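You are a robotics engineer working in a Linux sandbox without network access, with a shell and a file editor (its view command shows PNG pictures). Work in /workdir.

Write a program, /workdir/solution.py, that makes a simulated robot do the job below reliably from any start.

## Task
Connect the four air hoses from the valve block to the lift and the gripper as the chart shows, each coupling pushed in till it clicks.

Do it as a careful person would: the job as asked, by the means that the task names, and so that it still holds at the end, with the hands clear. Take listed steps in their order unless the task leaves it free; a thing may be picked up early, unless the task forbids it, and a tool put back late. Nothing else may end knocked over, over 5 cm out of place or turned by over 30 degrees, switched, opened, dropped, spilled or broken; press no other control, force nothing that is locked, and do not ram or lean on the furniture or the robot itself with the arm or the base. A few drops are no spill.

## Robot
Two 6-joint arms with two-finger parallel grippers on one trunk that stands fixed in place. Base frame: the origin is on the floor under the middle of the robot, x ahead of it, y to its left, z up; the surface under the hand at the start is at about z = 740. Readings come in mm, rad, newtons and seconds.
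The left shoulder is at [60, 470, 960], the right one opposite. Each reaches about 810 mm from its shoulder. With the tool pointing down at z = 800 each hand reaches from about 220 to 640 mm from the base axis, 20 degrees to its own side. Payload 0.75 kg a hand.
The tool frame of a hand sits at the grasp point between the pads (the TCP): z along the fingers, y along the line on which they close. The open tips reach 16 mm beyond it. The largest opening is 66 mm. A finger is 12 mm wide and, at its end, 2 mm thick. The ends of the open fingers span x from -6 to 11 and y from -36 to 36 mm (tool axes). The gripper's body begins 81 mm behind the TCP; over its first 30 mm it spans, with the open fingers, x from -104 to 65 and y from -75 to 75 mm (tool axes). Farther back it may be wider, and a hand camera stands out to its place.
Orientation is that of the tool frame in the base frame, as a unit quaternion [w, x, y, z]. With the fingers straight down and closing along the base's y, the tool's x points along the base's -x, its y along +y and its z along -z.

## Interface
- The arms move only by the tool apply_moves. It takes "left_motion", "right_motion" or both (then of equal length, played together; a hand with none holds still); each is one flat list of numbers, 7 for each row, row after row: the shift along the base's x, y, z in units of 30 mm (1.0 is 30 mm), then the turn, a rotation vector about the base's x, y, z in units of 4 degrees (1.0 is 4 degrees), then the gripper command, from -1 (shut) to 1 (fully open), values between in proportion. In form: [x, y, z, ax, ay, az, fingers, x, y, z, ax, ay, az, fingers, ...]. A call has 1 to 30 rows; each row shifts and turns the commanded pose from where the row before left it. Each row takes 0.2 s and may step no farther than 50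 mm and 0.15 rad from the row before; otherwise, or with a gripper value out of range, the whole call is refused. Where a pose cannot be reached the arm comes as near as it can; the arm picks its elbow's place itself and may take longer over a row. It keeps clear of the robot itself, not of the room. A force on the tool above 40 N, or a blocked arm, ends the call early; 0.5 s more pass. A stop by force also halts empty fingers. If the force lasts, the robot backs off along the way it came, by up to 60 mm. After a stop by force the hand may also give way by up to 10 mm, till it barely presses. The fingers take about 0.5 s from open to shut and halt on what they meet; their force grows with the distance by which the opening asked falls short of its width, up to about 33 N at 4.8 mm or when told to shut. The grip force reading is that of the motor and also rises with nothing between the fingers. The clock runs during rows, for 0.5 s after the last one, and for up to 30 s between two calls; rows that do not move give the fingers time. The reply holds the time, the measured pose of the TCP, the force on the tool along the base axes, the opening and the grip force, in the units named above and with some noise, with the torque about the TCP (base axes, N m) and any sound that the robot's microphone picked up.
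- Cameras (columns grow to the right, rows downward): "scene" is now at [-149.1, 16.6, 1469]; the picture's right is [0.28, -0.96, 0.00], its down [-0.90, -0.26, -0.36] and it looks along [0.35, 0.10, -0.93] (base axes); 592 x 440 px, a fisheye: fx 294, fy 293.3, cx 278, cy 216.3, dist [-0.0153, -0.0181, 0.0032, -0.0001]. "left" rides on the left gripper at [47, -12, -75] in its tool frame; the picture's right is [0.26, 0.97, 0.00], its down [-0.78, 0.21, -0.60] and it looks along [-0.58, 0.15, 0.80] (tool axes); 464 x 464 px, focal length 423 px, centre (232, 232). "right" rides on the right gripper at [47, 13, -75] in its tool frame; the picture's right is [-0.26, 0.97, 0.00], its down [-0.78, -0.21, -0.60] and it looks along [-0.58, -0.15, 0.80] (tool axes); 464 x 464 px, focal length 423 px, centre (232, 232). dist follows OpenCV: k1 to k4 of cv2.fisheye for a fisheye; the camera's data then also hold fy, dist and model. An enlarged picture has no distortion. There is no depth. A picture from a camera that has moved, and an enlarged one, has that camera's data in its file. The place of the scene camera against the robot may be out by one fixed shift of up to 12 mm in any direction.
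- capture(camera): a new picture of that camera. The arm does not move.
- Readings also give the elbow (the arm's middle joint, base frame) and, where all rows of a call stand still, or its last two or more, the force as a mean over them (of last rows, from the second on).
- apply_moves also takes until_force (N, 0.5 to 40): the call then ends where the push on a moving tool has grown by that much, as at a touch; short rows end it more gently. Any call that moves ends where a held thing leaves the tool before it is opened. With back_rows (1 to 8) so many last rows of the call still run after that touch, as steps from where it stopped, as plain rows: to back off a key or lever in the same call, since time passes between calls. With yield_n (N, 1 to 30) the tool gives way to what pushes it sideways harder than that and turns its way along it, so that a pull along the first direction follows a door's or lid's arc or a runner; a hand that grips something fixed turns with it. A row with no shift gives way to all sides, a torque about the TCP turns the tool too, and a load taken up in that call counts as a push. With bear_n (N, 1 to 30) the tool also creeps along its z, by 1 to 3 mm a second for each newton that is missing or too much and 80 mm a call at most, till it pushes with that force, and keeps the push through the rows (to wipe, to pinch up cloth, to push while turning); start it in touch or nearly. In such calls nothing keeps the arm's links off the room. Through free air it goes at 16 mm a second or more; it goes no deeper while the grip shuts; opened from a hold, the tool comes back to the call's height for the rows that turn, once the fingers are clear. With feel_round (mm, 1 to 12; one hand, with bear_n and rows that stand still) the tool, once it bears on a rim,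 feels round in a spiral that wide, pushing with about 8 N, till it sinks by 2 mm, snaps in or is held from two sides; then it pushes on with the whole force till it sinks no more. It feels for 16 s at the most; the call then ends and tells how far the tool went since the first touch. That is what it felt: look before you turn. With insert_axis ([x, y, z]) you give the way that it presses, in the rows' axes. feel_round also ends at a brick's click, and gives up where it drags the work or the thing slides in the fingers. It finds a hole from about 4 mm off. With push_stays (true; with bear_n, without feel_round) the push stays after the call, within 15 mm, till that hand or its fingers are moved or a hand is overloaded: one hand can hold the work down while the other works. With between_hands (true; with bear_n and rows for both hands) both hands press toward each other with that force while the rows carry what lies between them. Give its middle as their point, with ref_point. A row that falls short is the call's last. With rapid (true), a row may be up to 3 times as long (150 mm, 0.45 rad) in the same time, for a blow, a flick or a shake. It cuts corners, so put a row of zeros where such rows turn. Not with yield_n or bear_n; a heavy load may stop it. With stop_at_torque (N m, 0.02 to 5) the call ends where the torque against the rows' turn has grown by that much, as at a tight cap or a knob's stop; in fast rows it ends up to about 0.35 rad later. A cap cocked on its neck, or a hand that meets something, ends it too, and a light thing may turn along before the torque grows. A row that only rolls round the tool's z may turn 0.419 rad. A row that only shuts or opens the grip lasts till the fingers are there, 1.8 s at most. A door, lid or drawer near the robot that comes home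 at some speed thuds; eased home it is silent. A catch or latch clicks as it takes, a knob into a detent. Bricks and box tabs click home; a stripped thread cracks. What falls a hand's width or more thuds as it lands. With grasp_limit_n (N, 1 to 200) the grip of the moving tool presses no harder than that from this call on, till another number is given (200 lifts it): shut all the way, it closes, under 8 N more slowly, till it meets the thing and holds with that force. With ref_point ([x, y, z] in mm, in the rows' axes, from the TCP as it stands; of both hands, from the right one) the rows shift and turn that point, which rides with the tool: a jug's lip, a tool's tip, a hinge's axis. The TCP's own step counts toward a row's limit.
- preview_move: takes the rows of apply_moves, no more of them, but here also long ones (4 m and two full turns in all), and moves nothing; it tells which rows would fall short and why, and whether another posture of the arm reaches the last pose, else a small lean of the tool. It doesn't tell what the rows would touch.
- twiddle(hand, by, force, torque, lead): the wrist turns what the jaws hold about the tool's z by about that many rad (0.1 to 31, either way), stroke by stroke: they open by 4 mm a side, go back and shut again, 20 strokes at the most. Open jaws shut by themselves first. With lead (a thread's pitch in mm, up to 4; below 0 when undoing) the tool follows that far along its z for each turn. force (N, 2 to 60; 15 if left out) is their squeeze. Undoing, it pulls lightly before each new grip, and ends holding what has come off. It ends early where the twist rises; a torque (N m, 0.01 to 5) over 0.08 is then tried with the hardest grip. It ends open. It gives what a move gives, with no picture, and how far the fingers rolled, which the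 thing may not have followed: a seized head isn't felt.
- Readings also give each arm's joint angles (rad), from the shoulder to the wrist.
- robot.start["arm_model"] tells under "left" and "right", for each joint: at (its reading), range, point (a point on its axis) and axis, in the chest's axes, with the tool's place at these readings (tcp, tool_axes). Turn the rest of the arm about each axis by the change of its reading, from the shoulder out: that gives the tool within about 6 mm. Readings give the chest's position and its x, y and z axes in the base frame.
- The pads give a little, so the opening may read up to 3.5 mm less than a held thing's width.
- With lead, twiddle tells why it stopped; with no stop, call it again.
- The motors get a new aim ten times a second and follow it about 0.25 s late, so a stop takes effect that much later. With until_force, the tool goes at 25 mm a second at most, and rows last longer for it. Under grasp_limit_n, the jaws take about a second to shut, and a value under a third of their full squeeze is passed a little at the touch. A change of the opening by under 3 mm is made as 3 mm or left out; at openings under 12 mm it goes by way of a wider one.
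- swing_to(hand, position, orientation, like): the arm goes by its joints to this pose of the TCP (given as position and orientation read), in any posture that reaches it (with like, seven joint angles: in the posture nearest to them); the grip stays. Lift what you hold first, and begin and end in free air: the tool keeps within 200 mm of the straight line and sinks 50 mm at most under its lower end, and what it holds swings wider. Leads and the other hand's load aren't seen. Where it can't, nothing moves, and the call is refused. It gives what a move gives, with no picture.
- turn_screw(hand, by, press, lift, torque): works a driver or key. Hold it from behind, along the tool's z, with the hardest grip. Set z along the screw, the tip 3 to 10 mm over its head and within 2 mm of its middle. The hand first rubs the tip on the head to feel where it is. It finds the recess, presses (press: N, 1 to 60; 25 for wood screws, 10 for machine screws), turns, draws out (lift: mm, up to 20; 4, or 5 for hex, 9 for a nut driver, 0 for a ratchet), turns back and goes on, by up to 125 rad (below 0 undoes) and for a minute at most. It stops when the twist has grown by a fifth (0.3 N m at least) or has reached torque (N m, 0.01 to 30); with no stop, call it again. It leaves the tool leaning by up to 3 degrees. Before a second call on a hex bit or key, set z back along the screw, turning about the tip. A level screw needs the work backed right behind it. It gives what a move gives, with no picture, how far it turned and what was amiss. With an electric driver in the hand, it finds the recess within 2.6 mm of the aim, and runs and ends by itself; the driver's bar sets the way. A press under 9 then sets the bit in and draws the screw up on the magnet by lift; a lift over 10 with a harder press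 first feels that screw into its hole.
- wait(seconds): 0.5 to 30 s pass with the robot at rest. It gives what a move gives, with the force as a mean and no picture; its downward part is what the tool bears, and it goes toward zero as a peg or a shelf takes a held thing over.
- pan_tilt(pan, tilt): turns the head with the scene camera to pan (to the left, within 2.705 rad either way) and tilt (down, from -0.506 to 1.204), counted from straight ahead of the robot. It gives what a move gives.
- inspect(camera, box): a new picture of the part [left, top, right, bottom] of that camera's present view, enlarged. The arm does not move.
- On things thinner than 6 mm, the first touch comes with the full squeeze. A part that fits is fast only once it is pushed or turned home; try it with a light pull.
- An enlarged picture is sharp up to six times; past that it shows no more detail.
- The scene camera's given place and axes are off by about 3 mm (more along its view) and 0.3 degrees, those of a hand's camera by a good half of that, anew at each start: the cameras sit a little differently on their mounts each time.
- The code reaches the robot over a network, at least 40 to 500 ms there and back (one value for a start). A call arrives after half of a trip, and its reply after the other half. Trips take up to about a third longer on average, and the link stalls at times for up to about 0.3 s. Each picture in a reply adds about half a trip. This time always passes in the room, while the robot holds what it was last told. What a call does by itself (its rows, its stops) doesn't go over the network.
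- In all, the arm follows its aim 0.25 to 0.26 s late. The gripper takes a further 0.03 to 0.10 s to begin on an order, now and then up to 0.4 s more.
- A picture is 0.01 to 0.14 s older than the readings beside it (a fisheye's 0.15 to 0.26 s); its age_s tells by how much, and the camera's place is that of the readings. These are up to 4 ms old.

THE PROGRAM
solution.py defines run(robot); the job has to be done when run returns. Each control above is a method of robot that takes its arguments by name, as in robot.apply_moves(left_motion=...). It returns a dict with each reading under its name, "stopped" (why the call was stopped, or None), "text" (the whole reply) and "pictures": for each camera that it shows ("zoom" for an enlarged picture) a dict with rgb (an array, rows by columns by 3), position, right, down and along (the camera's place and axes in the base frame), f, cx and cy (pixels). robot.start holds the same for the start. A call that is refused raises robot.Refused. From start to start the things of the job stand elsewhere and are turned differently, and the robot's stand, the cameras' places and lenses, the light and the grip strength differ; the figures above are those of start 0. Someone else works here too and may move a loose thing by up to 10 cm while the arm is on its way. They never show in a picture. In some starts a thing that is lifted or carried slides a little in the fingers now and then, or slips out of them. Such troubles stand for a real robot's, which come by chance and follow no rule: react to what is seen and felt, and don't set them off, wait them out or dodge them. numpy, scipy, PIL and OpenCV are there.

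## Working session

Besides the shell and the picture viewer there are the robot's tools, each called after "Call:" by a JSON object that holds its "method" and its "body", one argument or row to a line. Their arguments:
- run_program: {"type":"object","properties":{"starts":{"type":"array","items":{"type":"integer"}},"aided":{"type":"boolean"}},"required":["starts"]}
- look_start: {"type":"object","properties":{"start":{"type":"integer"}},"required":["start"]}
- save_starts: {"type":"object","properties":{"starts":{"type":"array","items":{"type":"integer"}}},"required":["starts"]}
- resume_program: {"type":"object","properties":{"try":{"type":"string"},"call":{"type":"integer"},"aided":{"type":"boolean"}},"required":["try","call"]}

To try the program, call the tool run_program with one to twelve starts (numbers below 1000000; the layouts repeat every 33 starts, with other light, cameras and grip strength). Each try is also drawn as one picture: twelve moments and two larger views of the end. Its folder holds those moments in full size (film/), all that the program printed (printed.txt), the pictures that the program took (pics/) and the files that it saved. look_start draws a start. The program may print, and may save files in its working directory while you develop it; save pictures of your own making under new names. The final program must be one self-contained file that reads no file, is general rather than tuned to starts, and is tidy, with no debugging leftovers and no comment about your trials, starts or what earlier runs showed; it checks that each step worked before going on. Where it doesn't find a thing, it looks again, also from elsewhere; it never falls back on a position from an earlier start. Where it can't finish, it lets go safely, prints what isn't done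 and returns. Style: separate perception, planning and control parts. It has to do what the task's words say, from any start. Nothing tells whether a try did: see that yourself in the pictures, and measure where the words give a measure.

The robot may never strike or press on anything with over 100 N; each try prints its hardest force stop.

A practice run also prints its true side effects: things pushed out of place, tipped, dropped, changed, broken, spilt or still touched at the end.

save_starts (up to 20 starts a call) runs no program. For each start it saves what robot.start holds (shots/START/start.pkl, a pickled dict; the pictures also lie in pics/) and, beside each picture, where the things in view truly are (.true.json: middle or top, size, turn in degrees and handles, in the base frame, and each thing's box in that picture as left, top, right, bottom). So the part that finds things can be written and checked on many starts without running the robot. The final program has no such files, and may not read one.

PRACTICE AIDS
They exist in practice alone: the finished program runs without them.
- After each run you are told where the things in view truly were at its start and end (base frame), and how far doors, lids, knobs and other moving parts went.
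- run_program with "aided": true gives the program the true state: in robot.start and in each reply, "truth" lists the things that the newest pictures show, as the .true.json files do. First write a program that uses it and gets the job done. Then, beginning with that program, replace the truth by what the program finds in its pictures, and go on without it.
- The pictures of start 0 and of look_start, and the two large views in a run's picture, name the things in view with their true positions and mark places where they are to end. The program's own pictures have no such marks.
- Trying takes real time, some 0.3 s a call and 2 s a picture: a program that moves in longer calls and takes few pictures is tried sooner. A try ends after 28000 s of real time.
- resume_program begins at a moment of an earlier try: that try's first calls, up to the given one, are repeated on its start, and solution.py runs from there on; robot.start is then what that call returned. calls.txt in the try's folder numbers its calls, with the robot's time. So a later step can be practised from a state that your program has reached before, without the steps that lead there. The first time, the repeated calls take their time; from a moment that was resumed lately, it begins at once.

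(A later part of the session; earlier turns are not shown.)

```bash
cd /workdir; cat src/g_job.py
```

```text
# ======================================================================================
# The job
# ======================================================================================

CALIBRATION_VIEWS = [(10, -15), (-30, 5), (50, 5), (10, 25), (-35, 35), (70, 25), (-70, 10), (0, -40)]
BENCH_VIEWS = [(0, -25), (40, 0), (-40, 0), (0, 10), (80, -5), (-80, -5), (0, -48)]
AIR_VIEWS = [(-25, 45), (25, 45), (0, 25), (-50, 40), (50, 40)]
# For one try after another to get off a hose: the hand's lean (degrees), and the pull (N) at which it gives way again.
WRIGGLES = [(85, 12), (85, 11), (110, 11), (15, 11), (90, 16), (55, 30)]
PATIENCE = 900.0                    # seconds for one hose in one round
IDEAL_HOLDS = [ideal_hold(tilt) for tilt in PLUG_TILTS]
# Where the nipple is aimed in one try after another, along and across the line of sight.
NUDGES = [(0, 0), (0, 0), (0, 0), (1.4, 0), (-1.4, 0), (0, 1.1), (0, -1.1), (0, 0), (2.8, 0), (-2.8, 0),
          (1.2, 1.2), (-1.2, -1.2), (1.2, -1.2), (-1.2, 1.2), (4.2, 0), (-4.2, 0)]


class Job:
    """Each hose is lifted by one end, caught at the other by the second hand, and plugged in at both."""

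    def __init__(self, robot):
        chest = np.round(robot.start["chest position"])
        kinematics = {hand: Kinematics(robot.start["arm_model"][hand], chest) for hand in HANDS}
        self.calibration = Calibration(kinematics)
        self.driver = Driver(robot, self.calibration)
        self.arms = self.driver.arms
        self.eyes = Eyes(self.driver, self.calibration, robot.start)
        self.planner = Planner(kinematics, self.eyes.mounts)
        self.chart, self.wiring, self.plugged, self.proud = None, {}, set(), {}
        self.colour, self.failed_grasps = None, []

    # ---- What is known

    def socket(self, port):
        return self.calibration.blocks[port[0]].sockets()[port[1]]

    def open_sockets(self):
        return {port: self.socket(port) for port in self.wiring[self.colour] if port not in self.plugged}

    def plugged_end(self):
        """Where the present hose leaves the coupling that is plugged in already, if one is."""
        height = HEX_HALF + TAIL_LENGTH
        return next((self.socket(port) + height * UP for port in self.wiring.get(self.colour, ()) if port in self.plugged), None)

    def holds(self):
        return {hand: arm.held for hand, arm in self.arms.items() if arm.held is not None}

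    def update_room(self):
        things = [box for block in self.calibration.blocks.values() for box in block.boxes()] + [self.chart.box()]
        bench, taken = self.calibration.bench, [self.socket(port) for port in self.plugged]
        self.planner.bench, self.planner.room = bench, Room.around(bench, things).with_couplings_in(taken)
        self.planner.airspace = self.planner.room.with_hoses_at(taken, bench)

    def room_for(self, hand):
        """The room with the other arm in it."""
        other = self.arms[OTHER[hand]]
        return self.planner.room.with_spheres(self.planner.spheres(other.hand, other.goal(), max(other.opening, 12)))

    # ---- Moving

    def go(self, goals, speed=40.0):
        for hand in goals:
            self.driver.take_over(hand)
        starts = {hand: arm.goal() for hand, arm in self.arms.items()}
        openings = {hand: max(arm.opening, 12) for hand, arm in self.arms.items()}
        self.driver.follow(self.planner.route(starts, goals, openings, self.holds(), self.plugged_end()), speed)
        if any(self.arms[hand].is_empty() for hand in self.holds()):
            raise Setback("a coupling slipped out of the fingers")

    def posture_for(self, hand, position, axes):
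        q = self.arms[hand].kinematics.solve(position, axes, 0.0)
        if q is None:
            raise Setback("a pose is out of reach")
        return q

    def park(self, hands):
        goals = {hand: self.planner.parked(hand) for hand in hands}
        goals = {hand: q for hand, q in goals.items() if np.abs(q - self.arms[hand].goal()).max() > 0.2}
        if goals:
            self.go(goals)

    def let_go(self, hand, back=45):
        """Opens the fingers a little, draws them back and raises the hand; it gives way to a hose that has caught on it."""
        arm = self.arms[hand]
        arm.held = None
        if arm.opening == 0:
            self.driver.grip(hand, RELEASE_OPENING)
        for lean, limit in WRIGGLES:
            if arm.way_back is not None:
                pull, back = unit(arm.way_back + arm.read("contact_force") / 10), 0
                self.driver.take_over(hand)
                self.driver.follow({hand: self.planner.giving_way(hand, arm.goal(), pull, lean * DEG, self.room_for(hand))}, 12)
                self.driver.call("wait", seconds=5)
            path = self.planner.way_out(hand, arm.goal(), -back * arm.pose()[1][:, 2], CLEAR_HEIGHT)
            with contextlib.suppress(Setback):
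                return self.driver.follow({hand: path}, 18, until_force=limit)
        raise Setback("a hose is caught on a hand")

    def spread_hands(self):
        """Holds the hose level between the hands, so that no slack loop of it falls over one of them."""
        holds, goals = self.holds(), {}
        for hand, held in holds.items():
            tail = np.array([320, SIDE[hand] * max(tether(holds) / 2 - 25, 45), self.calibration.bench + 340])
            axes = tool_axes(heading_of(tail - self.arms[hand].kinematics.shoulder), 45 * DEG)
            goals[hand] = self.posture_for(hand, tail - axes @ held.tail, axes)
        self.go(goals, 25)

    # ---- Getting to know the bench

    def survey(self):
        """Finds the three blocks and reads the chart, with the head turned another way if need be."""
        for pan, tilt in ((0, 0.9), (0, 0.8), (0.25, 0.85), (-0.25, 0.85)):
            self.eyes.turn_head(pan, tilt)
            self.calibration.blocks, self.calibration.sightings = self.locate_blocks(), []
            blocks = self.calibration.blocks
            views = {kind: self.eyes.close_up("scene", block.origin, 260) for kind, block in blocks.items()}
            if sum(self.calibration.add(view, 0.03, 2) for view in views.values()) < len(BLOCK_SHAPES):
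                continue
            for aside, width in ((0, 660), (0, 900), (200, 660), (-200, 660)):
                view = self.eyes.close_up("scene", blocks["valve"].to_world([240, aside, 80]), width)
                found = find_chart(view, self.calibration.bench)
                self.wiring = found and read_chart(view, *found, blocks, views) or {}
                if self.wiring:
                    self.chart = found[0]
                    return self.update_room()
        raise Setback("the blocks or the chart couldn't be made out")

    def locate_blocks(self):
        blocks = {}
        for x, y, width in ((420, 0, 700), (420, 150, 500), (420, -150, 500), (600, 0, 550), (420, 0, 900)):
            blocks = find_blocks(self.eyes.close_up("scene", np.array([x, y, BENCH_Z + BLOCK_HEIGHT]), width)) | blocks
            if len(blocks) == len(BLOCK_SHAPES):
                break
        return blocks

    def calibrate(self, hand):
        """Shows the blocks' labels to a hand's camera from several sides, which tells how its joints misread."""
        blocks, shoulder = self.calibration.blocks, self.arms[hand].kinematics.shoulder
        near = min((blocks[kind].origin for kind in ("lift", "gripper")), key=lambda origin: norm(origin - shoulder))
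        accepted = 0
        for share, distance in ((0.5, 300), (0.2, 340), (0.7, 340)):
            target = near + share * (blocks["valve"].origin - near)
            for q in self.planner.viewpoints(hand, target, distance, CALIBRATION_VIEWS, self.planner.room):
                self.go({hand: q})
                accepted += self.calibration.add(self.eyes.picture(hand), 0.2)
                if accepted == 5:
                    self.update_room()
                    return self.park([hand])
        raise Setback(f"the {hand} hand's camera doesn't see the blocks")

    # ---- Taking hold

    def look_at(self, hand, spot, distance, attitudes, most):
        """Takes a hand's camera round a spot, view by view."""
        self.arms[hand].opening = 66
        for q in itertools.islice(self.planner.viewpoints(hand, spot, distance, attitudes, self.room_for(hand)), most):
            self.go({hand: q})
            yield self.eyes.picture(hand)

    def look_for(self, hand, spot, distance, attitudes):
        """Views of a spot and the present hose's loose couplings there; what is only glimpsed gets a second look."""
        def is_loose(c):
            return (min(c.tip[2], c.tail[2]) > self.calibration.bench - 5
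                    and all(norm(c.middle - HEX_HALF * UP - self.socket(port)) > 12 for port in self.plugged))

        views, couplings = [], []
        for most in (4, 3):
            for view in self.look_at(hand, spot, distance, attitudes, most):
                views.append(view)
                couplings = list(filter(is_loose, find_couplings(views, self.colour, spot)))
                clear = [c for c in couplings if clearly_seen(views, self.colour, c)]
                if clear or colour_mask(views[0], self.colour).sum() < 50:
                    return views, clear
                if couplings and norm(couplings[0].middle - spot) > 30:
                    break
            else:
                break
            spot = couplings[0].middle
        return views, couplings

    def look_on_bench(self, spot):
        hand = "left" if spot[1] > 0 else "right"
        self.park([OTHER[hand]])
        return self.look_for(hand, spot, 240, BENCH_VIEWS)

    def penalty(self, views, course):
        """A cost for each like grasp that has failed, and for hoses between the fingers or in the hand's way."""
        def cost(grasp):
            position, axes = grasp.pose()
            repeats = sum(norm(position - p) < 20 and norm(turn_vector(axes @ a.T)) < 25 * DEG for p, a in self.failed_grasps)
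            lies = grasp.coupling.middle[2] < self.calibration.bench + 120
            return 5 * repeats + (clutter(views, grasp.swept()) if lies and views else 6 * grasp.brushes(course))
        return cost

    def grasp_on(self, coupling, views, prospects, room, hose_cost):
        """The best grasp on a coupling's body; or on the hose behind it, if that is cheaper at `hose_cost`."""
        course = trace_hose(views, self.colour, coupling, self.calibration.bench - 4)
        penalty = self.penalty(views, course)
        grasp = self.planner.grasp(coupling, prospects, room, penalty)
        if grasp and grasp.cost < hose_cost:
            return grasp
        hand_costs = {hand: hose_cost for hand, *_ in prospects}
        return cheapest([grasp, self.planner.hose_grasp(course, hand_costs, room, penalty, self.plugged_end())])

    def pick_up(self):
        """Takes a loose end of the present hose from where it lies."""
        self.park(HANDS)
        found = find_chart(self.eyes.close_up("scene", self.chart.point(0, 120), 720), self.calibration.bench)
        self.chart = found[0] if found else self.chart
        self.update_room()
        overviews = [self.eyes.close_up("scene", np.array([400, y, self.calibration.bench]), 620) for y in (0, 360, -360)]
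        prospects = self.planner.prospects(HANDS, self.open_sockets(), IDEAL_HOLDS)
        grasp, views = (None, []) if self.plugged_end() is None else self.follow_hose(overviews[0], prospects)
        if grasp is None:
            grasp, views = self.search_bench(overviews, prospects)
        self.park([OTHER[grasp.hand]])
        self.take(grasp, views)

    def search_bench(self, overviews, prospects):
        """Looks for the hose's couplings, spot by spot; returns a grasp and the views behind it."""
        options = []
        for rank, spot in enumerate(search_spots(overviews, self.colour, self.calibration.bench, self.chart)):
            views, couplings = self.look_on_bench(spot)
            for coupling in couplings:
                grasp = self.grasp_on(coupling, views, prospects, self.planner.room, 2.2 * HOPELESS)
                if grasp is not None:
                    options.append((grasp, views))
            seen_enough = rank + len(couplings) >= len(self.open_sockets())
            if any(seen_enough or grasp.cost < min(prospects.values()) + 20 for grasp, _ in options):
                break
        if not options:
            raise Setback("no coupling lies within reach")
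        return min(options, key=lambda option: option[0].cost)

    def follow_hose(self, overview, prospects):
        """Follows the hose from its plugged end to its loose one; returns a grasp there, or None, and the last views."""
        anchor, room, seen = self.plugged_end(), self.planner.room, [overview]
        spot = np.mean([anchor, *self.open_sockets().values()], axis=0)
        for _ in range(3):
            views, couplings = self.look_on_bench(spot)
            seen += views
            course = trace_hose(seen, self.colour, Coupling(anchor - TAIL_LENGTH * UP, -UP), self.calibration.bench)[::-1]
            end = next((point for point in course if np.isfinite(point).all()), spot)
            if couplings or norm(end - spot) < 50:
                break
            spot = end
        # Whichever hand takes the hose passes it on, best to a hand that can plug it in.
        hand_costs = {hand: 30 + min(prospects[OTHER[hand], PLUG_TILTS[0], 1], 20) for hand in HANDS}
        penalty = self.penalty(views, course)
        grasps = [self.planner.grasp(coupling, prospects, room, penalty) for coupling in couplings]
        return cheapest([*grasps, self.planner.hose_grasp(course, hand_costs, room, penalty, anchor)]), views

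    def take(self, grasp, views):
        """Grips a coupling or its hose and lifts it; a hand that held the same end lets go."""
        hand = grasp.hand
        self.close_in(grasp, views)
        if len(self.holds()) > len(self.open_sockets()):
            self.let_go(OTHER[hand], back=100)
            self.park([OTHER[hand]])
        self.driver.follow({hand: self.planner.way_out(hand, self.arms[hand].goal())}, 20)

    def close_in(self, grasp, views):
        """Approaches a grasp, looks once more from close by, and shuts the fingers."""
        hand, arm, approach, coupling = grasp.hand, self.arms[grasp.hand], grasp.approach(), grasp.coupling

        def short_of_it(distance):
            position, axes = grasp._replace(coupling=coupling).pose()
            return self.posture_for(hand, position - distance * approach, axes)

        self.failed_grasps.append(grasp.pose())
        way_in = self.planner.way_out(hand, short_of_it(28), -17 * approach)[::-1]
        arm.opening = grasp.opening
        self.go({hand: way_in[0]})
        self.driver.follow({hand: way_in}, 20)
        if not coupling.lead:
            close = self.eyes.close_up(hand, coupling.middle, 70)
            coupling = fit_coupling([view for view in views if view.camera == hand] + [close], self.colour, coupling,
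< truncated lines 279-300 >
...older: self.planner.dangling(holder, arm.held, np.array([max(x, 280), y, bench + 200]))}, 30)
            self.go({holder: shown}, 20)
        else:
            heading = heading_of(hanging.middle - self.arms[taker].kinematics.shoulder)
            place = hanging.middle + (25 + self.arms[taker].held.lead) * UP
            self.go({holder: shown, taker: self.posture_for(taker, place, tool_axes(heading, 35 * DEG))}, 25)
            self.let_go(taker)
        for roll in (0, 1.6, -1.6):
            if roll:
                # The hose is stiff enough to stay standing in an arch; tipped sideways it falls over.
                self.park([taker])
                for q in (self.planner.rolled(holder, shown, roll), shown):
                    self.driver.follow({holder: [q]}, 25)
            self.wait_for_rest(hanging.middle)
            views, couplings = self.look_for(taker, hanging.middle, 200, AIR_VIEWS)
            for coupling in couplings:
                room = self.room_for(taker).with_hose_over(coupling.middle)
                if grasp := self.grasp_on(coupling, views, prospects, room, HOPELESS / 2):
                    self.take(grasp, views)
                    return self.spread_hands()
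        self.park([taker])
        self.lay_down(holder)
        raise Setback("the hose's free end didn't hang where it could be taken")

    def hand_over(self, holder):
        """Passes the hose's loose end to the other hand: by the coupling if that hand can plug it in, else by the hose."""
        arm, taker = self.arms[holder], OTHER[holder]
        prospects = self.planner.prospects([taker], self.open_sockets(), IDEAL_HOLDS)
        for q in itertools.islice(self.planner.offers(holder, arm.held, self.plugged_end()), 3):
            self.park([taker])
            self.go({holder: q}, 20)
            offered, room = arm.coupling().on_offer(), self.room_for(taker)
            self.wait_for_rest(offered.middle)
            if offered.lead:
                views = list(self.look_at(taker, offered.middle, 220, AIR_VIEWS, 3))
                course = trace_hose(views, self.colour, arm.coupling(), self.calibration.bench)
                grasp = self.planner.hose_grasp(course, {taker: 0}, room, self.penalty(views, course))
            else:
                views, couplings = self.look_for(taker, offered.middle, 200, AIR_VIEWS)
                grasp = cheapest(self.grasp_on(c, views, prospects, room, HOPELESS / 2) for c in couplings)
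            if grasp:
                return self.take(grasp, views)
        self.park([taker])
        self.lay_down(holder)
        raise Setback("the hose's loose end couldn't be passed from hand to hand")

    def wait_for_rest(self, place):
        """Waits until the coupling that hangs there has stopped swinging and sagging."""
        patches = []
        for seconds in (6, *[2.5, 2.8, 3.2] * 6):
            self.driver.call("wait", seconds=seconds)
            view = self.eyes.close_up("scene", place, 180)
            patches = patches[-2:] + [thick_patches(view, self.colour, view.scale(place))[:1]]
            if len(patches) == 3 and all(patches) and np.ptp(patches, axis=0).max() < 1.2 * view.scale(place):
                return

    def check_hold(self, hand):
        """Measures how the coupling sits in the fingers; returns that, or None if the hold is no good."""
        arm = self.arms[hand]
        if arm.held.lead:
            return None
        seen = fit_held(self.eyes.close_up(hand, arm.coupling().middle, 56), self.colour, arm.held, arm.pose())
        arm.held = seen or arm.held
        arm.firm = arm.firm and seen is not None and arm.read("finger_gap") > FIRM_GAP[0]
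        return arm.held if arm.firm else None

    def lay_down(self, hand):
        arm, anchor = self.arms[hand], self.plugged_end()
        q = self.planner.laying(hand, arm.held, arm.coupling().middle if anchor is None else anchor)
        if q is not None:
            way_in = self.planner.way_out(hand, q)[::-1]
            self.go({hand: way_in[0]})
            self.driver.follow({hand: way_in}, 15)
        self.let_go(hand)

    # ---- Plugging in

    def plug(self, hand, port, heading):
        arm, other, socket = self.arms[hand], OTHER[hand], self.socket(port)

        def nipple_at(point):
            return self.posture_for(hand, *upright_pose(arm.held, heading, point))

        goals = {hand: nipple_at(socket + HOVER_HEIGHT * UP)}
        if other in self.holds():
            goals[other] = self.planner.escort(other, self.arms[other].held, socket, [goals[hand], nipple_at(socket)])
        self.go(goals, 30)
        self.driver.follow({hand: [nipple_at(socket + height * UP) for height in (100, 70, 40, 15)]}, 18)
        sightings, sides = [(socket, 0.4)], itertools.cycle((-SIDE[hand], SIDE[hand]))
        drift = 0.4 * direction(heading)        # how far from its aim the nipple tends to come down
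        for nudge in NUDGES:
            for _ in range(2):
                sightings.append(self.sight_socket(hand, socket, heading, next(sides)))
                if max(clarity for _, clarity in sightings) > 0.7:
                    break
            places, clarities = zip(*sightings)
            mouth = np.average(places, axis=0, weights=np.power(clarities, 8))
            aim = mouth + turn_z(heading) @ [*nudge, 0]
            self.driver.settle(hand, nipple_at(aim - drift + 3 * UP), -UP, arm.held.tip, 0.8)
            self.driver.creep(hand, nipple_at(aim - drift - 3 * UP), 3)
            drift = np.clip(drift + 0.4 * level(arm.coupling().tip - aim), -2, 2)
            entered = self.feel_for_bore(hand, aim, heading)
            if entered and self.push_home(hand, mouth, heading):
                return self.leave_plugged(hand, port)
            self.withdraw(hand, mouth, heading)
            self.driver.follow({hand: [nipple_at(aim + 10 * UP)]}, 5)
            if entered:
                self.driver.follow({hand: self.planner.stir(hand, arm.held, arm.goal())}, 8)
        arm.firm = False
        raise Setback("the coupling won't go into its socket")

    def sight_socket(self, hand, socket, heading, side):
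        """Measures the held coupling and the socket from a little short of it and aside, where both are in view."""
        arm, place = self.arms[hand], socket + turn_z(heading) @ [-14, 10 * side, 7]
        self.driver.settle(hand, self.posture_for(hand, *upright_pose(arm.held, heading, place)), -UP, arm.held.tip, 2)
        if self.planner.insertion(hand, self.check_hold(hand), socket, self.planner.room, heading)[1] is None:
            raise Setback("the coupling has shifted in the fingers")
        return find_socket(self.eyes.close_up(hand, socket, 30), socket)

    def press(self, hand, over, heading, force, rock=np.zeros(3)):
        """Bears on the held coupling, upright or rocked a little; returns where its nipple gets to."""
        return self.driver.bear(hand, over, turn(rock) @ upright_pose(self.arms[hand].held, heading, over)[1], force)

    def feel_for_bore(self, hand, aim, heading):
        """Presses lightly; tells whether the nipple sinks in, as it doesn't where it rests on the rim."""
        rim = self.press(hand, aim, heading, 4)[2]
        return any(self.press(hand, aim, heading, force)[2] < max(rim - 1.4, aim[2] - 4) for force in (8, 11, 4))

    def push_home(self, hand, mouth, heading):
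        """Pushes ever harder until the latch clicks, eases off and looks; tells whether the coupling is seated."""
        arm, clicks = self.arms[hand], self.driver.clicks
        rocks = [np.zeros(3)] + [2 * DEG * direction(quarter * np.pi / 2) for quarter in range(4)]
        for pushes in (itertools.product((11, 14, 17, 20), rocks[:1]), itertools.product((18, 23), rocks)):
            centre = arm.coupling().tip
            for force, rock in pushes:
                tip = self.press(hand, centre, heading, force, rock)
                if self.driver.clicks > clicks:
                    # The click comes as the catch is passed, a little before the coupling is seated.
                    self.press(hand, self.press(hand, tip, heading, 15), heading, 1)
                    proud = protrusion(self.eyes.close_up(hand, mouth + HEX_HALF * UP, 56), self.colour, mouth)
                    return proud is None or proud < 1
                if force > 11 and mouth[2] - tip[2] < 4.5:
                    return False
            self.press(hand, centre, heading, 4)
            if not pluggable(self.check_hold(hand)):
                break
        return False

    def withdraw(self, hand, mouth, heading):
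        """Eases a coupling that hasn't latched out of the socket."""
        for force in (0, -3, -6, -9, -3, -12, -6, -15):
            if self.press(hand, self.arms[hand].coupling().tip, heading, force)[2] > mouth[2] - 4.5:
                return
        self.let_go(hand, back=120)
        raise Setback("the coupling is stuck part of the way in")

    def leave_plugged(self, hand, port):
        """Draws the hand well back before it rises, so that it doesn't catch the hose."""
        self.plugged.add(port)
        self.update_room()
        self.let_go(hand, back=120)
        self.park([hand])

    def inspect_plugs(self, tolerance):
        """Looks over all plugged couplings and strikes off any that stands proud of its socket or is gone."""
        self.park(HANDS)
        views = {kind: self.eyes.close_up("scene", self.calibration.blocks[kind].to_world([25, 0, 30]), 230)
                 for kind in {kind for kind, _ in self.plugged}}
        for colour, ports in self.wiring.items():
            for port in self.plugged.intersection(ports):
                proud = protrusion(views[port[0]], colour, self.socket(port))
                if proud is None or proud > tolerance:
                    print(f"{colour} hose: a coupling isn't seated")
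                    self.plugged.remove(port)
                    if proud is not None and proud < 6:
                        self.proud[port] = proud
        self.update_room()

    def press_again(self, port):
        """Grips a coupling that has been drawn a little way out and pushes it home; the next inspection checks it."""
        socket = self.socket(port)
        coupling = Coupling(socket + (HEX_HALF + self.proud.pop(port)) * UP, -UP)
        _, hand, _, heading = self.planner.pairing({hand: IDEAL_HOLDS[:1] for hand in HANDS}, {port: socket})[0]
        if heading is None:
            raise Setback("no room to press on the coupling")
        try:
            self.close_in(Grasp(hand, coupling, direction(heading), PLUG_TILTS[0], opening=RELEASE_OPENING), [])
            for force in (8, 14, 18, 20, 1):
                self.press(hand, self.arms[hand].coupling().tip, heading, force)
        finally:
            self.leave_plugged(hand, port)

    # ---- The order of things

    def advance(self):
        """Takes the next step for the present hose, by what the hands hold and what is plugged in."""
        sockets, holders = self.open_sockets(), list(self.holds())
        if not holders:
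            port = next((port for port in sockets if port in self.proud), None)
            return self.press_again(port) if port else self.pick_up()
        if len(holders) < len(sockets):
            return self.take_other_end(holders[0])
        plan = self.planner.pairing({hand: [self.check_hold(hand)] for hand in holders}, sockets)
        possible = [step for step in plan if step[0] < HOPELESS]
        if len(possible) < len(holders) == 2:
            # A hand takes its end anew: by the coupling if it can plug it in, else by the hose, for passing it on.
            for cost, hand, *_ in self.planner.pairing({hand: IDEAL_HOLDS for hand in holders}, sockets):
                if all(step[1] != hand for step in possible) and (cost < HOPELESS or not self.arms[hand].held.lead):
                    return self.take_other_end(OTHER[hand])
        if possible:
            return self.plug(*possible[-1][1:])
        if len(holders) == 2:
            raise Setback("neither hand reaches the sockets")
        return self.hand_over(holders[0])

    def recover(self):
        """Brings both hands back into free air; one whose coupling is lost or caught fast is opened and parked."""
        for hand, arm in self.arms.items():
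            self.driver.take_over(hand)
            if arm.held is not None and not arm.is_empty() and arm.stops < 2:
                self.driver.follow({hand: self.planner.way_out(hand, arm.goal())}, 15)
            elif arm.opening < 66:
                self.let_go(hand)
        self.park(set(HANDS) - set(self.holds()))

    def connect(self, colour):
        self.colour, self.failed_grasps, troubled = colour, [], False
        deadline = self.driver.time + PATIENCE
        for _ in range(24):
            try:
                if troubled:
                    self.recover()
                    troubled = False
                if not self.open_sockets():
                    return
                if self.driver.time > deadline:
                    break
                self.advance()
            except Setback as setback:
                print(f"{colour} hose: {setback}")
                troubled = True
        self.put_away()

    def put_away(self):
        """Lays down whatever is held and takes the hands clear."""
        with contextlib.suppress(Setback):
            self.recover()
        for hand in self.holds():
            with contextlib.suppress(Setback):
                if len(self.holds()) == 1:
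                    self.lay_down(hand)
            with contextlib.suppress(Setback):
                self.let_go(hand)
                self.park([hand])

    def work(self):
        self.park(HANDS)
        self.survey()
        for hand in HANDS:
            self.calibrate(hand)

        def urgency(colour):
            """Each outer valve port before its neighbour, whose hose droops over it; the farther side first."""
            across = BLOCK_SHAPES["valve"]["ports"][self.wiring[colour][0][1]]
            return across * self.calibration.blocks["valve"].origin[1] < 0, -abs(across)

        for tolerance in (0.8, 1.2, 2.0, 2.0):
            for colour in sorted(self.wiring, key=urgency):
                self.connect(colour)
            self.inspect_plugs(tolerance)
            if len(self.plugged) == 2 * len(self.wiring):
                return

    def report(self):
        missing = [f"{colour} hose to {kind} port {index + 1}" for colour, ports in self.wiring.items()
                   for kind, index in ports if (kind, index) not in self.plugged]
        if not self.wiring:
            print("Not done: no hose is connected.")
        else:
            print(f"Not done: {', '.join(missing)}." if missing else "All four hoses are connected.")


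def run(robot):
    job = Job(robot)
    try:
        job.work()
    except Setback as setback:
        print(f"Stopped: {setback}")
        job.put_away()
    job.report()
```

```bash
cd /workdir; cat src/f_arm.py
```

```text
# ======================================================================================
# Control: arms
# ======================================================================================

FIRM_GAP = 10.0, 13.6               # what the fingers read on a hex body, from across its flats to across its corners
HOSE_GAP = 0.8, 6.0


class Arm:
    """Readings and command of one arm. Postures are true ones, that is, with the calibration applied."""

    STIFFNESS = np.array([58.0, 280.0, 240.0, 57.0, 57.0, 57.0]) * 1000     # N mm for one rad

    def __init__(self, hand, calibration, reply):
        self.hand, self.calibration, self.kinematics = hand, calibration, calibration.kinematics[hand]
        self.take_in(reply)
        self.opening = float(self.read("finger_gap"))
        self.held = None                # the coupling between the fingers, in the tool's frame
        self.firm = False               # whether it is held well enough for plugging
        self.stops = 0                  # how often the arm has been stopped since it took hold
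        self.way_back = None            # if the last move was stopped: the direction from which the hand came
        self.anchor()

    def anchor(self):
        """Notes that the robot's command is about the measured pose, as it is after a stop."""
        self.command, self.commanded_pose, self.aim = self.read_joints(), self.read_pose, self.read_joints()
        self.way, self.trim, self.adrift = np.zeros(6), np.zeros(6), True

    def read(self, name):
        return np.array(self.reply[f"{self.hand}_{name}"], float)

    def take_in(self, reply):
        self.reply = reply
        self.read_pose = self.read("position"), Rotation.from_quat(np.roll(self.read("orientation"), -1)).as_matrix()

    def read_joints(self):
        """The joint readings, refined with the more finely read pose of the tool."""
        q = self.read("joint angles")[JOINTS]
        return q + self.kinematics.step(q, *self.read_pose, damping=150.0)

    def pose(self):
        return self.calibration.true_pose(self.hand, self.read_joints(), *self.read_pose)

    def posture(self):
        return self.read_joints() + self.calibration.offsets(self.hand)

    def goal(self):
        """The posture that the present command stands for."""
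        return self.aim + self.calibration.offsets(self.hand)

    def is_empty(self):
        return self.read("finger_gap") < HOSE_GAP[0]

    def coupling(self):
        return self.held.moved(*self.pose())

    def sag_and_slack(self, q):
        """How far gravity bends each joint, and how far friction holds it back."""
        k = self.kinematics
        elbow, wrist, tcp, _, _ = k.chain(q)
        levers = np.diff([k.shoulder, elbow, wrist, tcp], axis=0) @ direction(q[0] * k.sign[0]) / [300, 300, 200]
        sag = np.r_[0, levers @ [15, 10.3, 5.5], levers @ [0, 10.9, 0.85], -0.039 * k.jacobian(q)[2, 3:5], 0]
        return sag / 1000, np.array([5.7, max(0.66 * abs(sag[1]), 4), 6.9, 2, 1.5, 4]) / 1000

    def command_for(self, q, way=None):
        """The command that brings the arm to posture q; `way` is the sense in which each joint gets there."""
        aim = q - self.calibration.offsets(self.hand)
        if way is None:
            way = np.where(np.abs(aim - self.aim) > 2e-4, np.sign(aim - self.aim), self.way)
        self.trim = np.where(way == self.way, self.trim, 0)
        self.aim, self.way = aim, way
        sag, slack = self.sag_and_slack(q)
        return np.clip(aim - sag + way * slack + self.trim, self.kinematics.low + 0.01, self.kinematics.high - 0.01)

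    def way_toward(self, q, heading):
        """The sense in which each joint turns when the tool moves in this direction; 0 if it hardly turns."""
        position, axes = self.kinematics.pose(q)
        rates = self.kinematics.step(q, position + heading, axes)
        return np.sign(rates) * (np.abs(rates) > 2e-4)


class Driver:
    """All calls to the robot go through here."""

    def __init__(self, robot, calibration):
        self.robot, self.clicks, self.time = robot, 0, robot.start["time_s"]
        self.arms = {hand: Arm(hand, calibration, robot.start) for hand in HANDS}

    def call(self, name, **arguments):
        try:
            reply = getattr(self.robot, name)(**arguments)
        except self.robot.Refused as refusal:
            raise Setback(f"{name} was refused: {refusal}") from refusal
        self.clicks += bool(re.search(r"heard:.*(snap|click)", reply.get("text") or ""))
        if "left_position" in reply:
            self.time = reply["time_s"]
            for arm in self.arms.values():
                arm.take_in(reply)
        return reply

    def take_over(self, hand):
        """After a stop, sets the robot's command to a known one, under which the arm stays where it is."""
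        arm = self.arms[hand]
        if not arm.adrift:
            return
        command = arm.command_for(arm.posture(), np.zeros(6))
        position, axes = arm.kinematics.pose(command)
        with contextlib.suppress(Setback):
            reply = self.call("swing_to", hand=hand, position=position.tolist(), like=np.insert(command, 2, 0).tolist(),
                              orientation=np.roll(Rotation.from_matrix(axes).as_quat(), 1).tolist())
            arm.command, arm.commanded_pose, arm.adrift = command, (position, axes), False
            if reply["stopped"]:
                arm.anchor()

    def rows(self, hand, commands):
        arm = self.arms[hand]
        poses = [arm.commanded_pose] + [arm.kinematics.pose(command) for command in commands]
        return np.array([[*(p1 - p0) / 30, *turn_vector(r1 @ r0.T) / (4 * DEG), np.clip(arm.opening / 33 - 1, -1, 1)]
                         for (p0, r0), (p1, r1) in zip(poses, poses[1:])])

    def send(self, commands, **options):
        """Plays the joint commands of one or both hands, splitting steps that are too long for one row."""
        rows = np.array([self.rows(hand, joints) for hand, joints in commands.items()])
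        parts = 1 + np.int32(np.maximum(norm(rows[..., :3]) / 1.5, norm(rows[..., 3:6]) / 1.9).max(axis=0))
        commands = {hand: np.vstack([np.linspace(a, b, count + 1)[1:] for a, b, count
                                     in zip([self.arms[hand].command, *joints], joints, parts)])
                    for hand, joints in commands.items()}
        for first in range(0, parts.sum(), 30):
            batch = {hand: joints[first:first + 30] for hand, joints in commands.items()}
            motions = {f"{hand}_motion": self.rows(hand, joints).ravel().tolist() for hand, joints in batch.items()}
            origins = {hand: self.arms[hand].pose()[0] for hand in batch}
            reply = self.call("apply_moves", **motions, **options)
            trouble = reply["stopped"] or "out of reach" in reply["text"] and "a pose was out of reach"
            for hand, joints in batch.items():
                arm = self.arms[hand]
                arm.command, arm.commanded_pose, arm.way_back = joints[-1], arm.kinematics.pose(joints[-1]), None
                if trouble:
                    arm.anchor()
                    arm.stops, arm.way_back = arm.stops + 1, unit(origins[hand] - arm.pose()[0])
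            if trouble:
                raise Setback(trouble)

    def follow(self, paths, speed, **options):
        """Takes one or both arms along their paths, at up to `speed` mm a row, easing in and out."""
        def lengths(hand):
            poses = [self.arms[hand].kinematics.pose(q) for q in paths[hand]]
            return [max(norm(p1 - p0), 280 * norm(turn_vector(r1 @ r0.T)), 180 * np.abs(change).max(), 1e-3)
                    for (p0, r0), (p1, r1), change in zip(poses, poses[1:], np.diff(paths[hand], axis=0))]

        paths = {hand: np.array([self.arms[hand].goal(), *path]) for hand, path in paths.items()}
        covered = np.cumsum([0, *np.max([lengths(hand) for hand in paths], axis=0)])
        count = int(1.5 * covered[-1] / speed) + 3
        legs = math.ceil(count / 26)
        t = np.linspace(0, 1, math.ceil(count / legs) + 1)[1:]
        for leg in range(legs):
            marks = (leg + np.r_[t * t * (3 - 2 * t), 1, 1]) / legs * covered[-1]
            self.send({hand: [self.arms[hand].command_for(np.array([np.interp(mark, covered, joint) for joint in path.T]))
                              for mark in marks] for hand, path in paths.items()}, **options)

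    def settle(self, hand, q, heading, point, tolerance):
        """Brings a point of the tool to its place in posture q, each joint's slack taken up for a move on."""
        arm = self.arms[hand]
        position, axes = arm.kinematics.pose(q)
        way = np.where(arm.way_toward(q, heading) < 0, -1.0, 1.0)
        back = way * (2 * arm.sag_and_slack(q)[1] + 0.003)
        for gain in (0.9, 0.6, 0.5, 0.4, 0.4):
            command = arm.command_for(q, way)
            self.send({hand: [command - back * share for share in (1, 1, 0.6, 0.3, 0.12, 0, 0, 0)]})
            here, turned = arm.pose()
            arm.trim += gain * arm.kinematics.step(arm.posture(), position, axes)
            miss = here + turned @ point - position - axes @ point
            if norm(miss - 0.6 * heading * (heading @ miss)) < tolerance:
                return

    def creep(self, hand, q, rows):
        """Goes on from `settle` to a posture close by."""
        arm = self.arms[hand]
        shares = np.r_[np.sin(np.linspace(0, np.pi / 2, rows + 1)[1:]), 1, 1]
        way = arm.way_toward(q, unit(arm.kinematics.pose(q)[0] - arm.kinematics.pose(arm.goal())[0]))
        self.send({hand: [arm.command_for(step, way) for step in arm.goal() + np.outer(shares, q - arm.goal())]})

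    def ease_off(self, hand):
        """Stops pressing on whatever the hand has come down on."""
        arm = self.arms[hand]
        if arm.read("contact_force")[2] > 9:
            self.send({hand: [arm.command_for(arm.posture(), arm.way)] * 2})

    def grip(self, hand, opening):
        """Sets the fingers and returns the opening that they reach."""
        arm = self.arms[hand]
        arm.opening = opening
        self.send({hand: [arm.command] * 3})
        return float(arm.read("finger_gap"))

    def bear(self, hand, over, axes, force):
        """Pushes the held coupling down with this force (below zero: pulls), keeping its nipple over a point.

        The joints are springs, so a force is a command that lies beyond the pose. Returns the nipple's place."""
        arm = self.arms[hand]
        tip = np.r_[over[:2], arm.coupling().tip[2]]
        q = arm.posture()
        q = q + arm.kinematics.step(q, tip - axes @ arm.held.tip, axes)
        command = arm.command_for(q, np.sign(force) * arm.way_toward(q, -UP))
        command = command - force * arm.kinematics.jacobian(q, tip)[2] / arm.STIFFNESS
        try:
            self.send({hand: [(arm.command + command) / 2] + [command] * 3})
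        except Setback:
            self.take_over(hand)
            if arm.is_empty():
                raise
        return arm.coupling().tip


# ======================================================================================
# Control: cameras
# ======================================================================================

class Eyes:
    """Takes pictures and hands them over as calibrated views."""

    def __init__(self, driver, calibration, start):
        self.driver, self.calibration = driver, calibration
        self.whole = {camera: View(camera, picture) for camera, picture in start["pictures"].items()}
        self.mounts = {}
        for hand, arm in driver.arms.items():
            position, axes = arm.read_pose
            self.mounts[hand] = axes.T @ (self.whole[hand].read_position - position), axes.T @ self.whole[hand].read_axes

    def view(self, camera, picture):
        view = View(camera, picture)
        if camera in HANDS:
            # A hand's picture also tells where that hand has come to rest since the last reading.
            arm, (place, mount) = self.driver.arms[camera], self.mounts[camera]
            axes = view.read_axes @ mount.T
            arm.read_pose = view.read_position - axes @ place, axes
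            view.joints = arm.read_joints()
        return self.calibration.correct(view)

    def picture(self, camera):
        return self.view(camera, self.driver.call("capture", camera=camera)["pictures"][camera])

    def turn_head(self, pan, tilt):
        self.driver.call("pan_tilt", pan=pan, tilt=tilt)
        self.driver.call("wait", seconds=0.5)
        self.whole["scene"] = self.picture("scene")

    def close_up(self, camera, point, width):
        """An enlarged picture of so many millimetres round a point."""
        whole = self.whole[camera]
        if camera in HANDS:
            arm, (place, mount) = self.driver.arms[camera], self.mounts[camera]
            position, axes = arm.read_pose
            whole.read_position, whole.read_axes, whole.joints = position + axes @ place, axes @ mount, arm.read_joints()
        self.calibration.correct(whole)
        half = min(width / 2 * whole.focal[0] / norm(point - whole.position), whole.size.min() / 2 - 1)
        middle = np.clip(whole.project(point), half + 0.5, whole.size - half - 0.5)
        reply = self.driver.call("inspect", camera=camera, box=np.r_[middle - half, middle + half].tolist())
        return self.view(camera, reply["pictures"]["zoom"])
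```

```bash
cd /workdir; sed -n 276,302p src/g_job.py; python3 dev/depths.py 027; cat dev/depths.py; cat dev/trace.py
```

```text
        if not coupling.lead:
            close = self.eyes.close_up(hand, coupling.middle, 70)
            coupling = fit_coupling([view for view in views if view.camera == hand] + [close], self.colour, coupling,
                                    near_to(coupling, 3.0, 0.1), (8, 5, 3, 1.5, 0.8))
            if support(close, self.colour, coupling, 1.5) < 0.5:
                raise Setback("the coupling isn't where it was")
        self.driver.settle(hand, short_of_it(10 + grasp.depth), approach, FINGERTIP, 1.5)
        self.driver.creep(hand, short_of_it(0), 7)
        self.driver.ease_off(hand)
        expected = coupling.seen_from(*arm.pose())
        least, most = HOSE_GAP if coupling.lead else FIRM_GAP
        if not least < self.driver.grip(hand, 0) < most:
            raise Setback("the fingers didn't close on what they were after")
        self.failed_grasps.pop()
        arm.held, arm.firm, arm.stops = expected, not coupling.lead, 0

    def take_other_end(self, holder):
        """Holds the hose up so that its other end hangs free, and takes that end with the other hand."""
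        arm, taker, bench = self.arms[holder], OTHER[holder], self.calibration.bench
        shown = self.planner.dangling(holder, arm.held, np.array([330, 70 * SIDE[holder], bench + 215]))
        hanging = arm.held.moved(*arm.kinematics.pose(shown)).dangling_mate()
        prospects = self.planner.prospects([taker], self.open_sockets(), [arm.held] if pluggable(arm.held) else IDEAL_HOLDS)
        if self.arms[taker].held is None:
            x, y, _ = arm.coupling().dangling_mate().middle
            self.go({holder: self.planner.dangling(holder, arm.held, np.array([max(x, 280), y, bench + 200]))}, 30)
            self.go({holder: shown}, 20)
        else:
203: | s6 s4 4F s4 4F s4 4F s5 3T6T | s2 3T5T | s4 s3 4F s4 4F s3 4F s3 2T6T | s1 2T4T | s1 4T5T | s2 2T5T | s1 2T5T | s2 4F s2 4F s2 4F s4 3T5T
204: | s1 2T6T | s2 2T5T | s1 3T5T | s1 2T6T | s2 2T6T | s1 4F s1 2T5T | s2 s3 4F s4 s2 4F s3 s2 2T6T | s0 4F s1 2T6T
205: | s2 s1 2T5T | s2 2T8T | s2 3T4T | s2 2T6T | s3 2T9T | s2 3T5T | s2 s2 2T6T | s2 2T5T
208: | s1 4F s1 2T6T | s2 s2 3T6T | s0 2T6T | s1 2T6T | s1 2T6T | s2 4F s1 2T6T | s6 s3 2T5T | s1 2T6T
212: | s3 s2 4F s3 3T9T | s1 2T5T | s3 3T5T | s0 2T5T
218: | s2 2T6T | s2 2T5T | s1 2T5T | s4 s2 3T6T | s3 2T5T | s2 2T5T | s6 s5 4F s7 s4 4F s3 2T6T | s1 2T5T
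220: | s1 2T8T | s1 2T5T | s1 4F s1 2T9T | s1 4F s1 4F s1 4T5T | s1 4F s1 4F s1 2T6T | s1 s1 2T6T | s2 s1 3T5T | s1 2T6T
222: | s2 2T5T | s2 2T5T | s1 3T4T | s1 s4 3T6T | s1 2T6T | s1 2T5T | s2 4F s1 2T6T | s1 2T5T
224: | s5 s5 3T6T | s3 s2 3T6T | s1 4F s1 4F s2 3T5T | s5 s4 4F s4 3T9F s4 2T17T | s3 4F s2 2T5T | s3 s3 2T5T | s3 s2 2T6T | s2 4F s2 4F s2 4F s2 3T5T
227: | s2 2T6T | s3 s3 2T5T | s1 4F s1 2T4T | s2 2T5T | s4 s4 2T6T | s1 2T5T | s6 s3 2T6T | s0 2T5T
228: | s1 2T5T | s2 4F s1 4F s1 3T6T | s1 3T6T | s1 2T5T | s1 4F s1 2T6T | s1 3T6T | s3 4F s2 2T6T | s0 3T6T | s1 3T5T | s1 2T6T
229: | s3 2T8T | s1 2T9T | s1 2T6T | s6 s1 2T6T | s1 2T5T | s1 2T5T | s2 2T6T | s2 2T5T
import re,sys,glob,numpy as np
arr=lambda s:np.array(s.split(),float)
for f in sorted(sum((glob.glob(f'/workdir/runs/{a}*/trace.txt') for a in sys.argv[1:]),[])):
    out=f.split('/')[-2][9:]+':'; n=0
    for l in open(f):
        l=re.sub(" +"," ",l)
        if m:=re.search(r' plug (\w+) \((\w+) (\d)\)',l): out+=' |'
        if m:=re.search(r'find_socket.*\[(.*?)\]',l): out+=f" s{np.linalg.norm(arr(m[1])):.0f}"
        if 'feel_begin' in l: n=0
        if m:=re.search(r'bear (\S+) d\[(.*?)\]',l): n+=1
        if 'feel_for_bore' in l: out+=f" {n}{l.split()[-1][0]}"; n=0
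        if 'push_home' in l: out+=f"{n}{l.split()[-1][0]}"
    print(out)

# ---- development only
import sys, pickle, time, traceback
_LIMITS=dict(limit=2000,wall=3900); _MAXSET=9
_run=run; _G={}
def _fmt(v):
    if isinstance(v,Coupling): return f"C{v.middle.round(1)}{v.axis.round(2)}"+(f"L{v.lead:.0f}" if v.lead else "")
    if isinstance(v,Grasp): return f"G({v.hand[0]} in{v.inward.round(2)} t{v.tilt/DEG:.0f} f{v.flip} o{v.opening} d{v.depth} c{v.cost:.1f} {_fmt(v.coupling)})"
    if isinstance(v,View): return f"V{getattr(v,'idx','')}"
    if isinstance(v,np.ndarray): return str(v.round(1)) if v.size<=3 else ''
    if isinstance(v,float): return f"{v:.2f}"
    if isinstance(v,list) and len(v)>4: return ''
    if isinstance(v,(list,tuple)): return '('+' '.join(map(_fmt,v))+')'
    if isinstance(v,dict): return '' if len(v)>4 else '{'+' '.join(f"{_fmt(k)}:{_fmt(x)}" for k,x in v.items())+'}'
    if isinstance(v,(str,int,bool,type(None),np.bool_)): return str(v)
    return ''
def _say(*a):
    r=_G['robot']; print(f"{r.n:4d} {r.last['time_s']:6.1f} p{r.npic}",*a,file=_G['f'],flush=True)
def _trace(cls,name,before=True,after=False,extra=None):
    g=globals(); f=getattr(cls,name) if cls else g[name]
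    def w(*a,**k):
        if before: _say(name,*map(_fmt,a)); _G['robot'].tag=name
        r=f(*a,**k)
        if after: _say('  ',name,'' if before else ' '.join(map(_fmt,a)),'->',_fmt(r),extra(r,*a) if extra else '')
        return r
    setattr(cls,name,w) if cls else g.__setitem__(name,w)
def _truth(job,p):
    T=[t for t in (_G['robot'].last.get('truth') or []) if t['name']==f'{job.colour} coupling' and norm(np.array(t['centre'])-p)<60]
    return ' '.join(f"T{t['centre']} {t['tilt']}" for t in T[:1])
def _bear(r,d,hand,over,axes,force):
    a=d.arms[hand]; j=_G['job']; F=a.read('mean force' if hand+'_mean force' in a.reply else 'contact_force')
    return f"d{(r-_G['mouth']).round(1)} rot{(turn_vector(a.pose()[1]@axes.T)/DEG).round(1)} F{F.round(0)} gap{a.read('finger_gap')} clk{d.clicks} "+_truth(j,r)
def _settle(r,d,hand,q,heading,point,tol):
    a=d.arms[hand]; P,Q=a.pose(); p,R=a.kinematics.pose(q)
    return f"miss{(P+Q@point-p-R@point).round(1)} trim{(a.trim*1000).round(1)} way{a.way}"
for n in 'pick_up hand_over follow_hose search_bench take take_other_end lay_down plug recover connect let_go calibrate inspect_plugs press_again spread_hands'.split(): _trace(Job,n)
_trace(Job,'look_for',False,True)
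_trace(Job,'check_hold',False,True,lambda r,j,h:f"tilt{np.arctan2(j.arms[h].held.axis[2],j.arms[h].held.axis[0])/DEG:.1f} along{(FINGERTIP-j.arms[h].held.middle)@j.arms[h].held.axis:.1f} tip{j.arms[h].held.tip.round(1)}")
_trace(Job,'wait_for_rest',False,True); _trace(None,'trace_hose',False,True,lambda r,*a:''.join('.x'[int(k)] for k in np.isfinite(r[::2,0]))+str(r[-1].round()))
_trace(Driver,'grip',False,True,lambda r,d,h,o:f"miss{(d.arms[h].pose()[0]-d.arms[h].kinematics.pose(d.arms[h].goal())[0]).round(1)}")
_trace(None,'find_socket',False,True,lambda r,v,e:str((r[0]-e).round(1)))
_trace(None,'protrusion',False,True); _trace(Planner,'stir'); _trace(Planner,'giving_way',True,True,lambda r,p,h,*a:str(p.kinematics[h].pose(r[0])[0].round())+str(p.kinematics[h].pose(r[-1])[0].round())+str(p.kinematics[h].pose(r[-1])[1][:,2].round(2))); _trace(Planner,'rolled'); _trace(Job,'withdraw')
_b=Driver.bear
def _bb(d,hand,over,axes,force):
    r=_b(d,hand,over,axes,force); _say('    bear',force,_bear(r,d,hand,over,axes,force)); return r
Driver.bear=_bb
_s=Driver.settle
def _ss(*a):
    n=_G['robot'].n; r=_s(*a); _say('    settle',_G['robot'].n-n,_settle(r,*a)); return r
Driver.settle=_ss
_trace(Driver,'creep',False,True,lambda r,d,h,q,n:f"miss{(d.arms[h].pose()[0]-d.arms[h].kinematics.pose(q)[0]).round(1)}")
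_p=Job.feel_for_bore
def _pp(j,hand,mouth,axes):
    _G['mouth']=mouth; _say('  feel_begin'); r=_p(j,hand,mouth,axes); _say('  feel_for_bore',r); return r
Job.feel_for_bore=_pp
_trace(Job,'push_home',False,True)
_v=Eyes.view
def _vv(e,c,p):
    v=_v(e,c,p); r=_G['robot']; v.idx=r.npic-1; j=_G['job']
    r.log[-1].update(pose=(v.position,v.axes),colour=j.colour,tool={h:a.pose() for h,a in j.arms.items()},held={h:(k.middle,k.axis,k.corner) for h,k in j.holds().items()})
    return v
Eyes.view=_vv
_i=Job.__init__
def _ii(j,robot): _G['job']=j; _i(j,robot)
Job.__init__=_ii
def _si(s,*a):
    Exception.__init__(s,*a); _say('SETBACK',*a); _G['sb']=_G.get('sb',0)+1
    if _G['sb']>_MAXSET: raise Enough()
Setback.__init__=_si
def run(robot):
    robot=_G['robot']=Rec(robot,**_LIMITS); _G['f']=open('trace.txt','w'); robot.say=_say
    try: _run(robot)
    except Enough: print('cut off by the development guard')
    except Exception: _say(traceback.format_exc()); print(traceback.format_exc()[-300:])
    finally:
        j=_G['job']; _say('END cpu',round(time.process_time()),'wall',round(time.time()-robot.t0),'plugged',len(j.plugged)); robot.save(); pickle.dump((list(j.calibration.blocks),j.calibration.pack()),open('cal.pkl','wb'))
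```

```bash
cd /workdir; grep -n "plug\b\|plug(" runs/032_start245/trace.txt | head -30; cat runs/032_start245/printed.txt | tail -20
```

```text
24:  72  174.3 p31 plug  left (gripper 0) -1.50
47:  93  227.6 p35 plug  right (valve 3) 0.97
89: 157  385.1 p55 plug  left (valve 2) -0.68
408: 484 1008.0 p105 plug  left (valve 2) -0.68
649: 765 1599.9 p152 plug  right (valve 0) 0.38
684: 802 1685.3 p158 plug  left (lift 1) -1.37
737: 876 1865.8 p180 plug  right (valve 1) 0.23
759: 899 1924.6 p184 plug  left (lift 0) -1.31
blue hose: the coupling won't go into its socket
blue hose: the coupling won't go into its socket
cut off by the development guard
```

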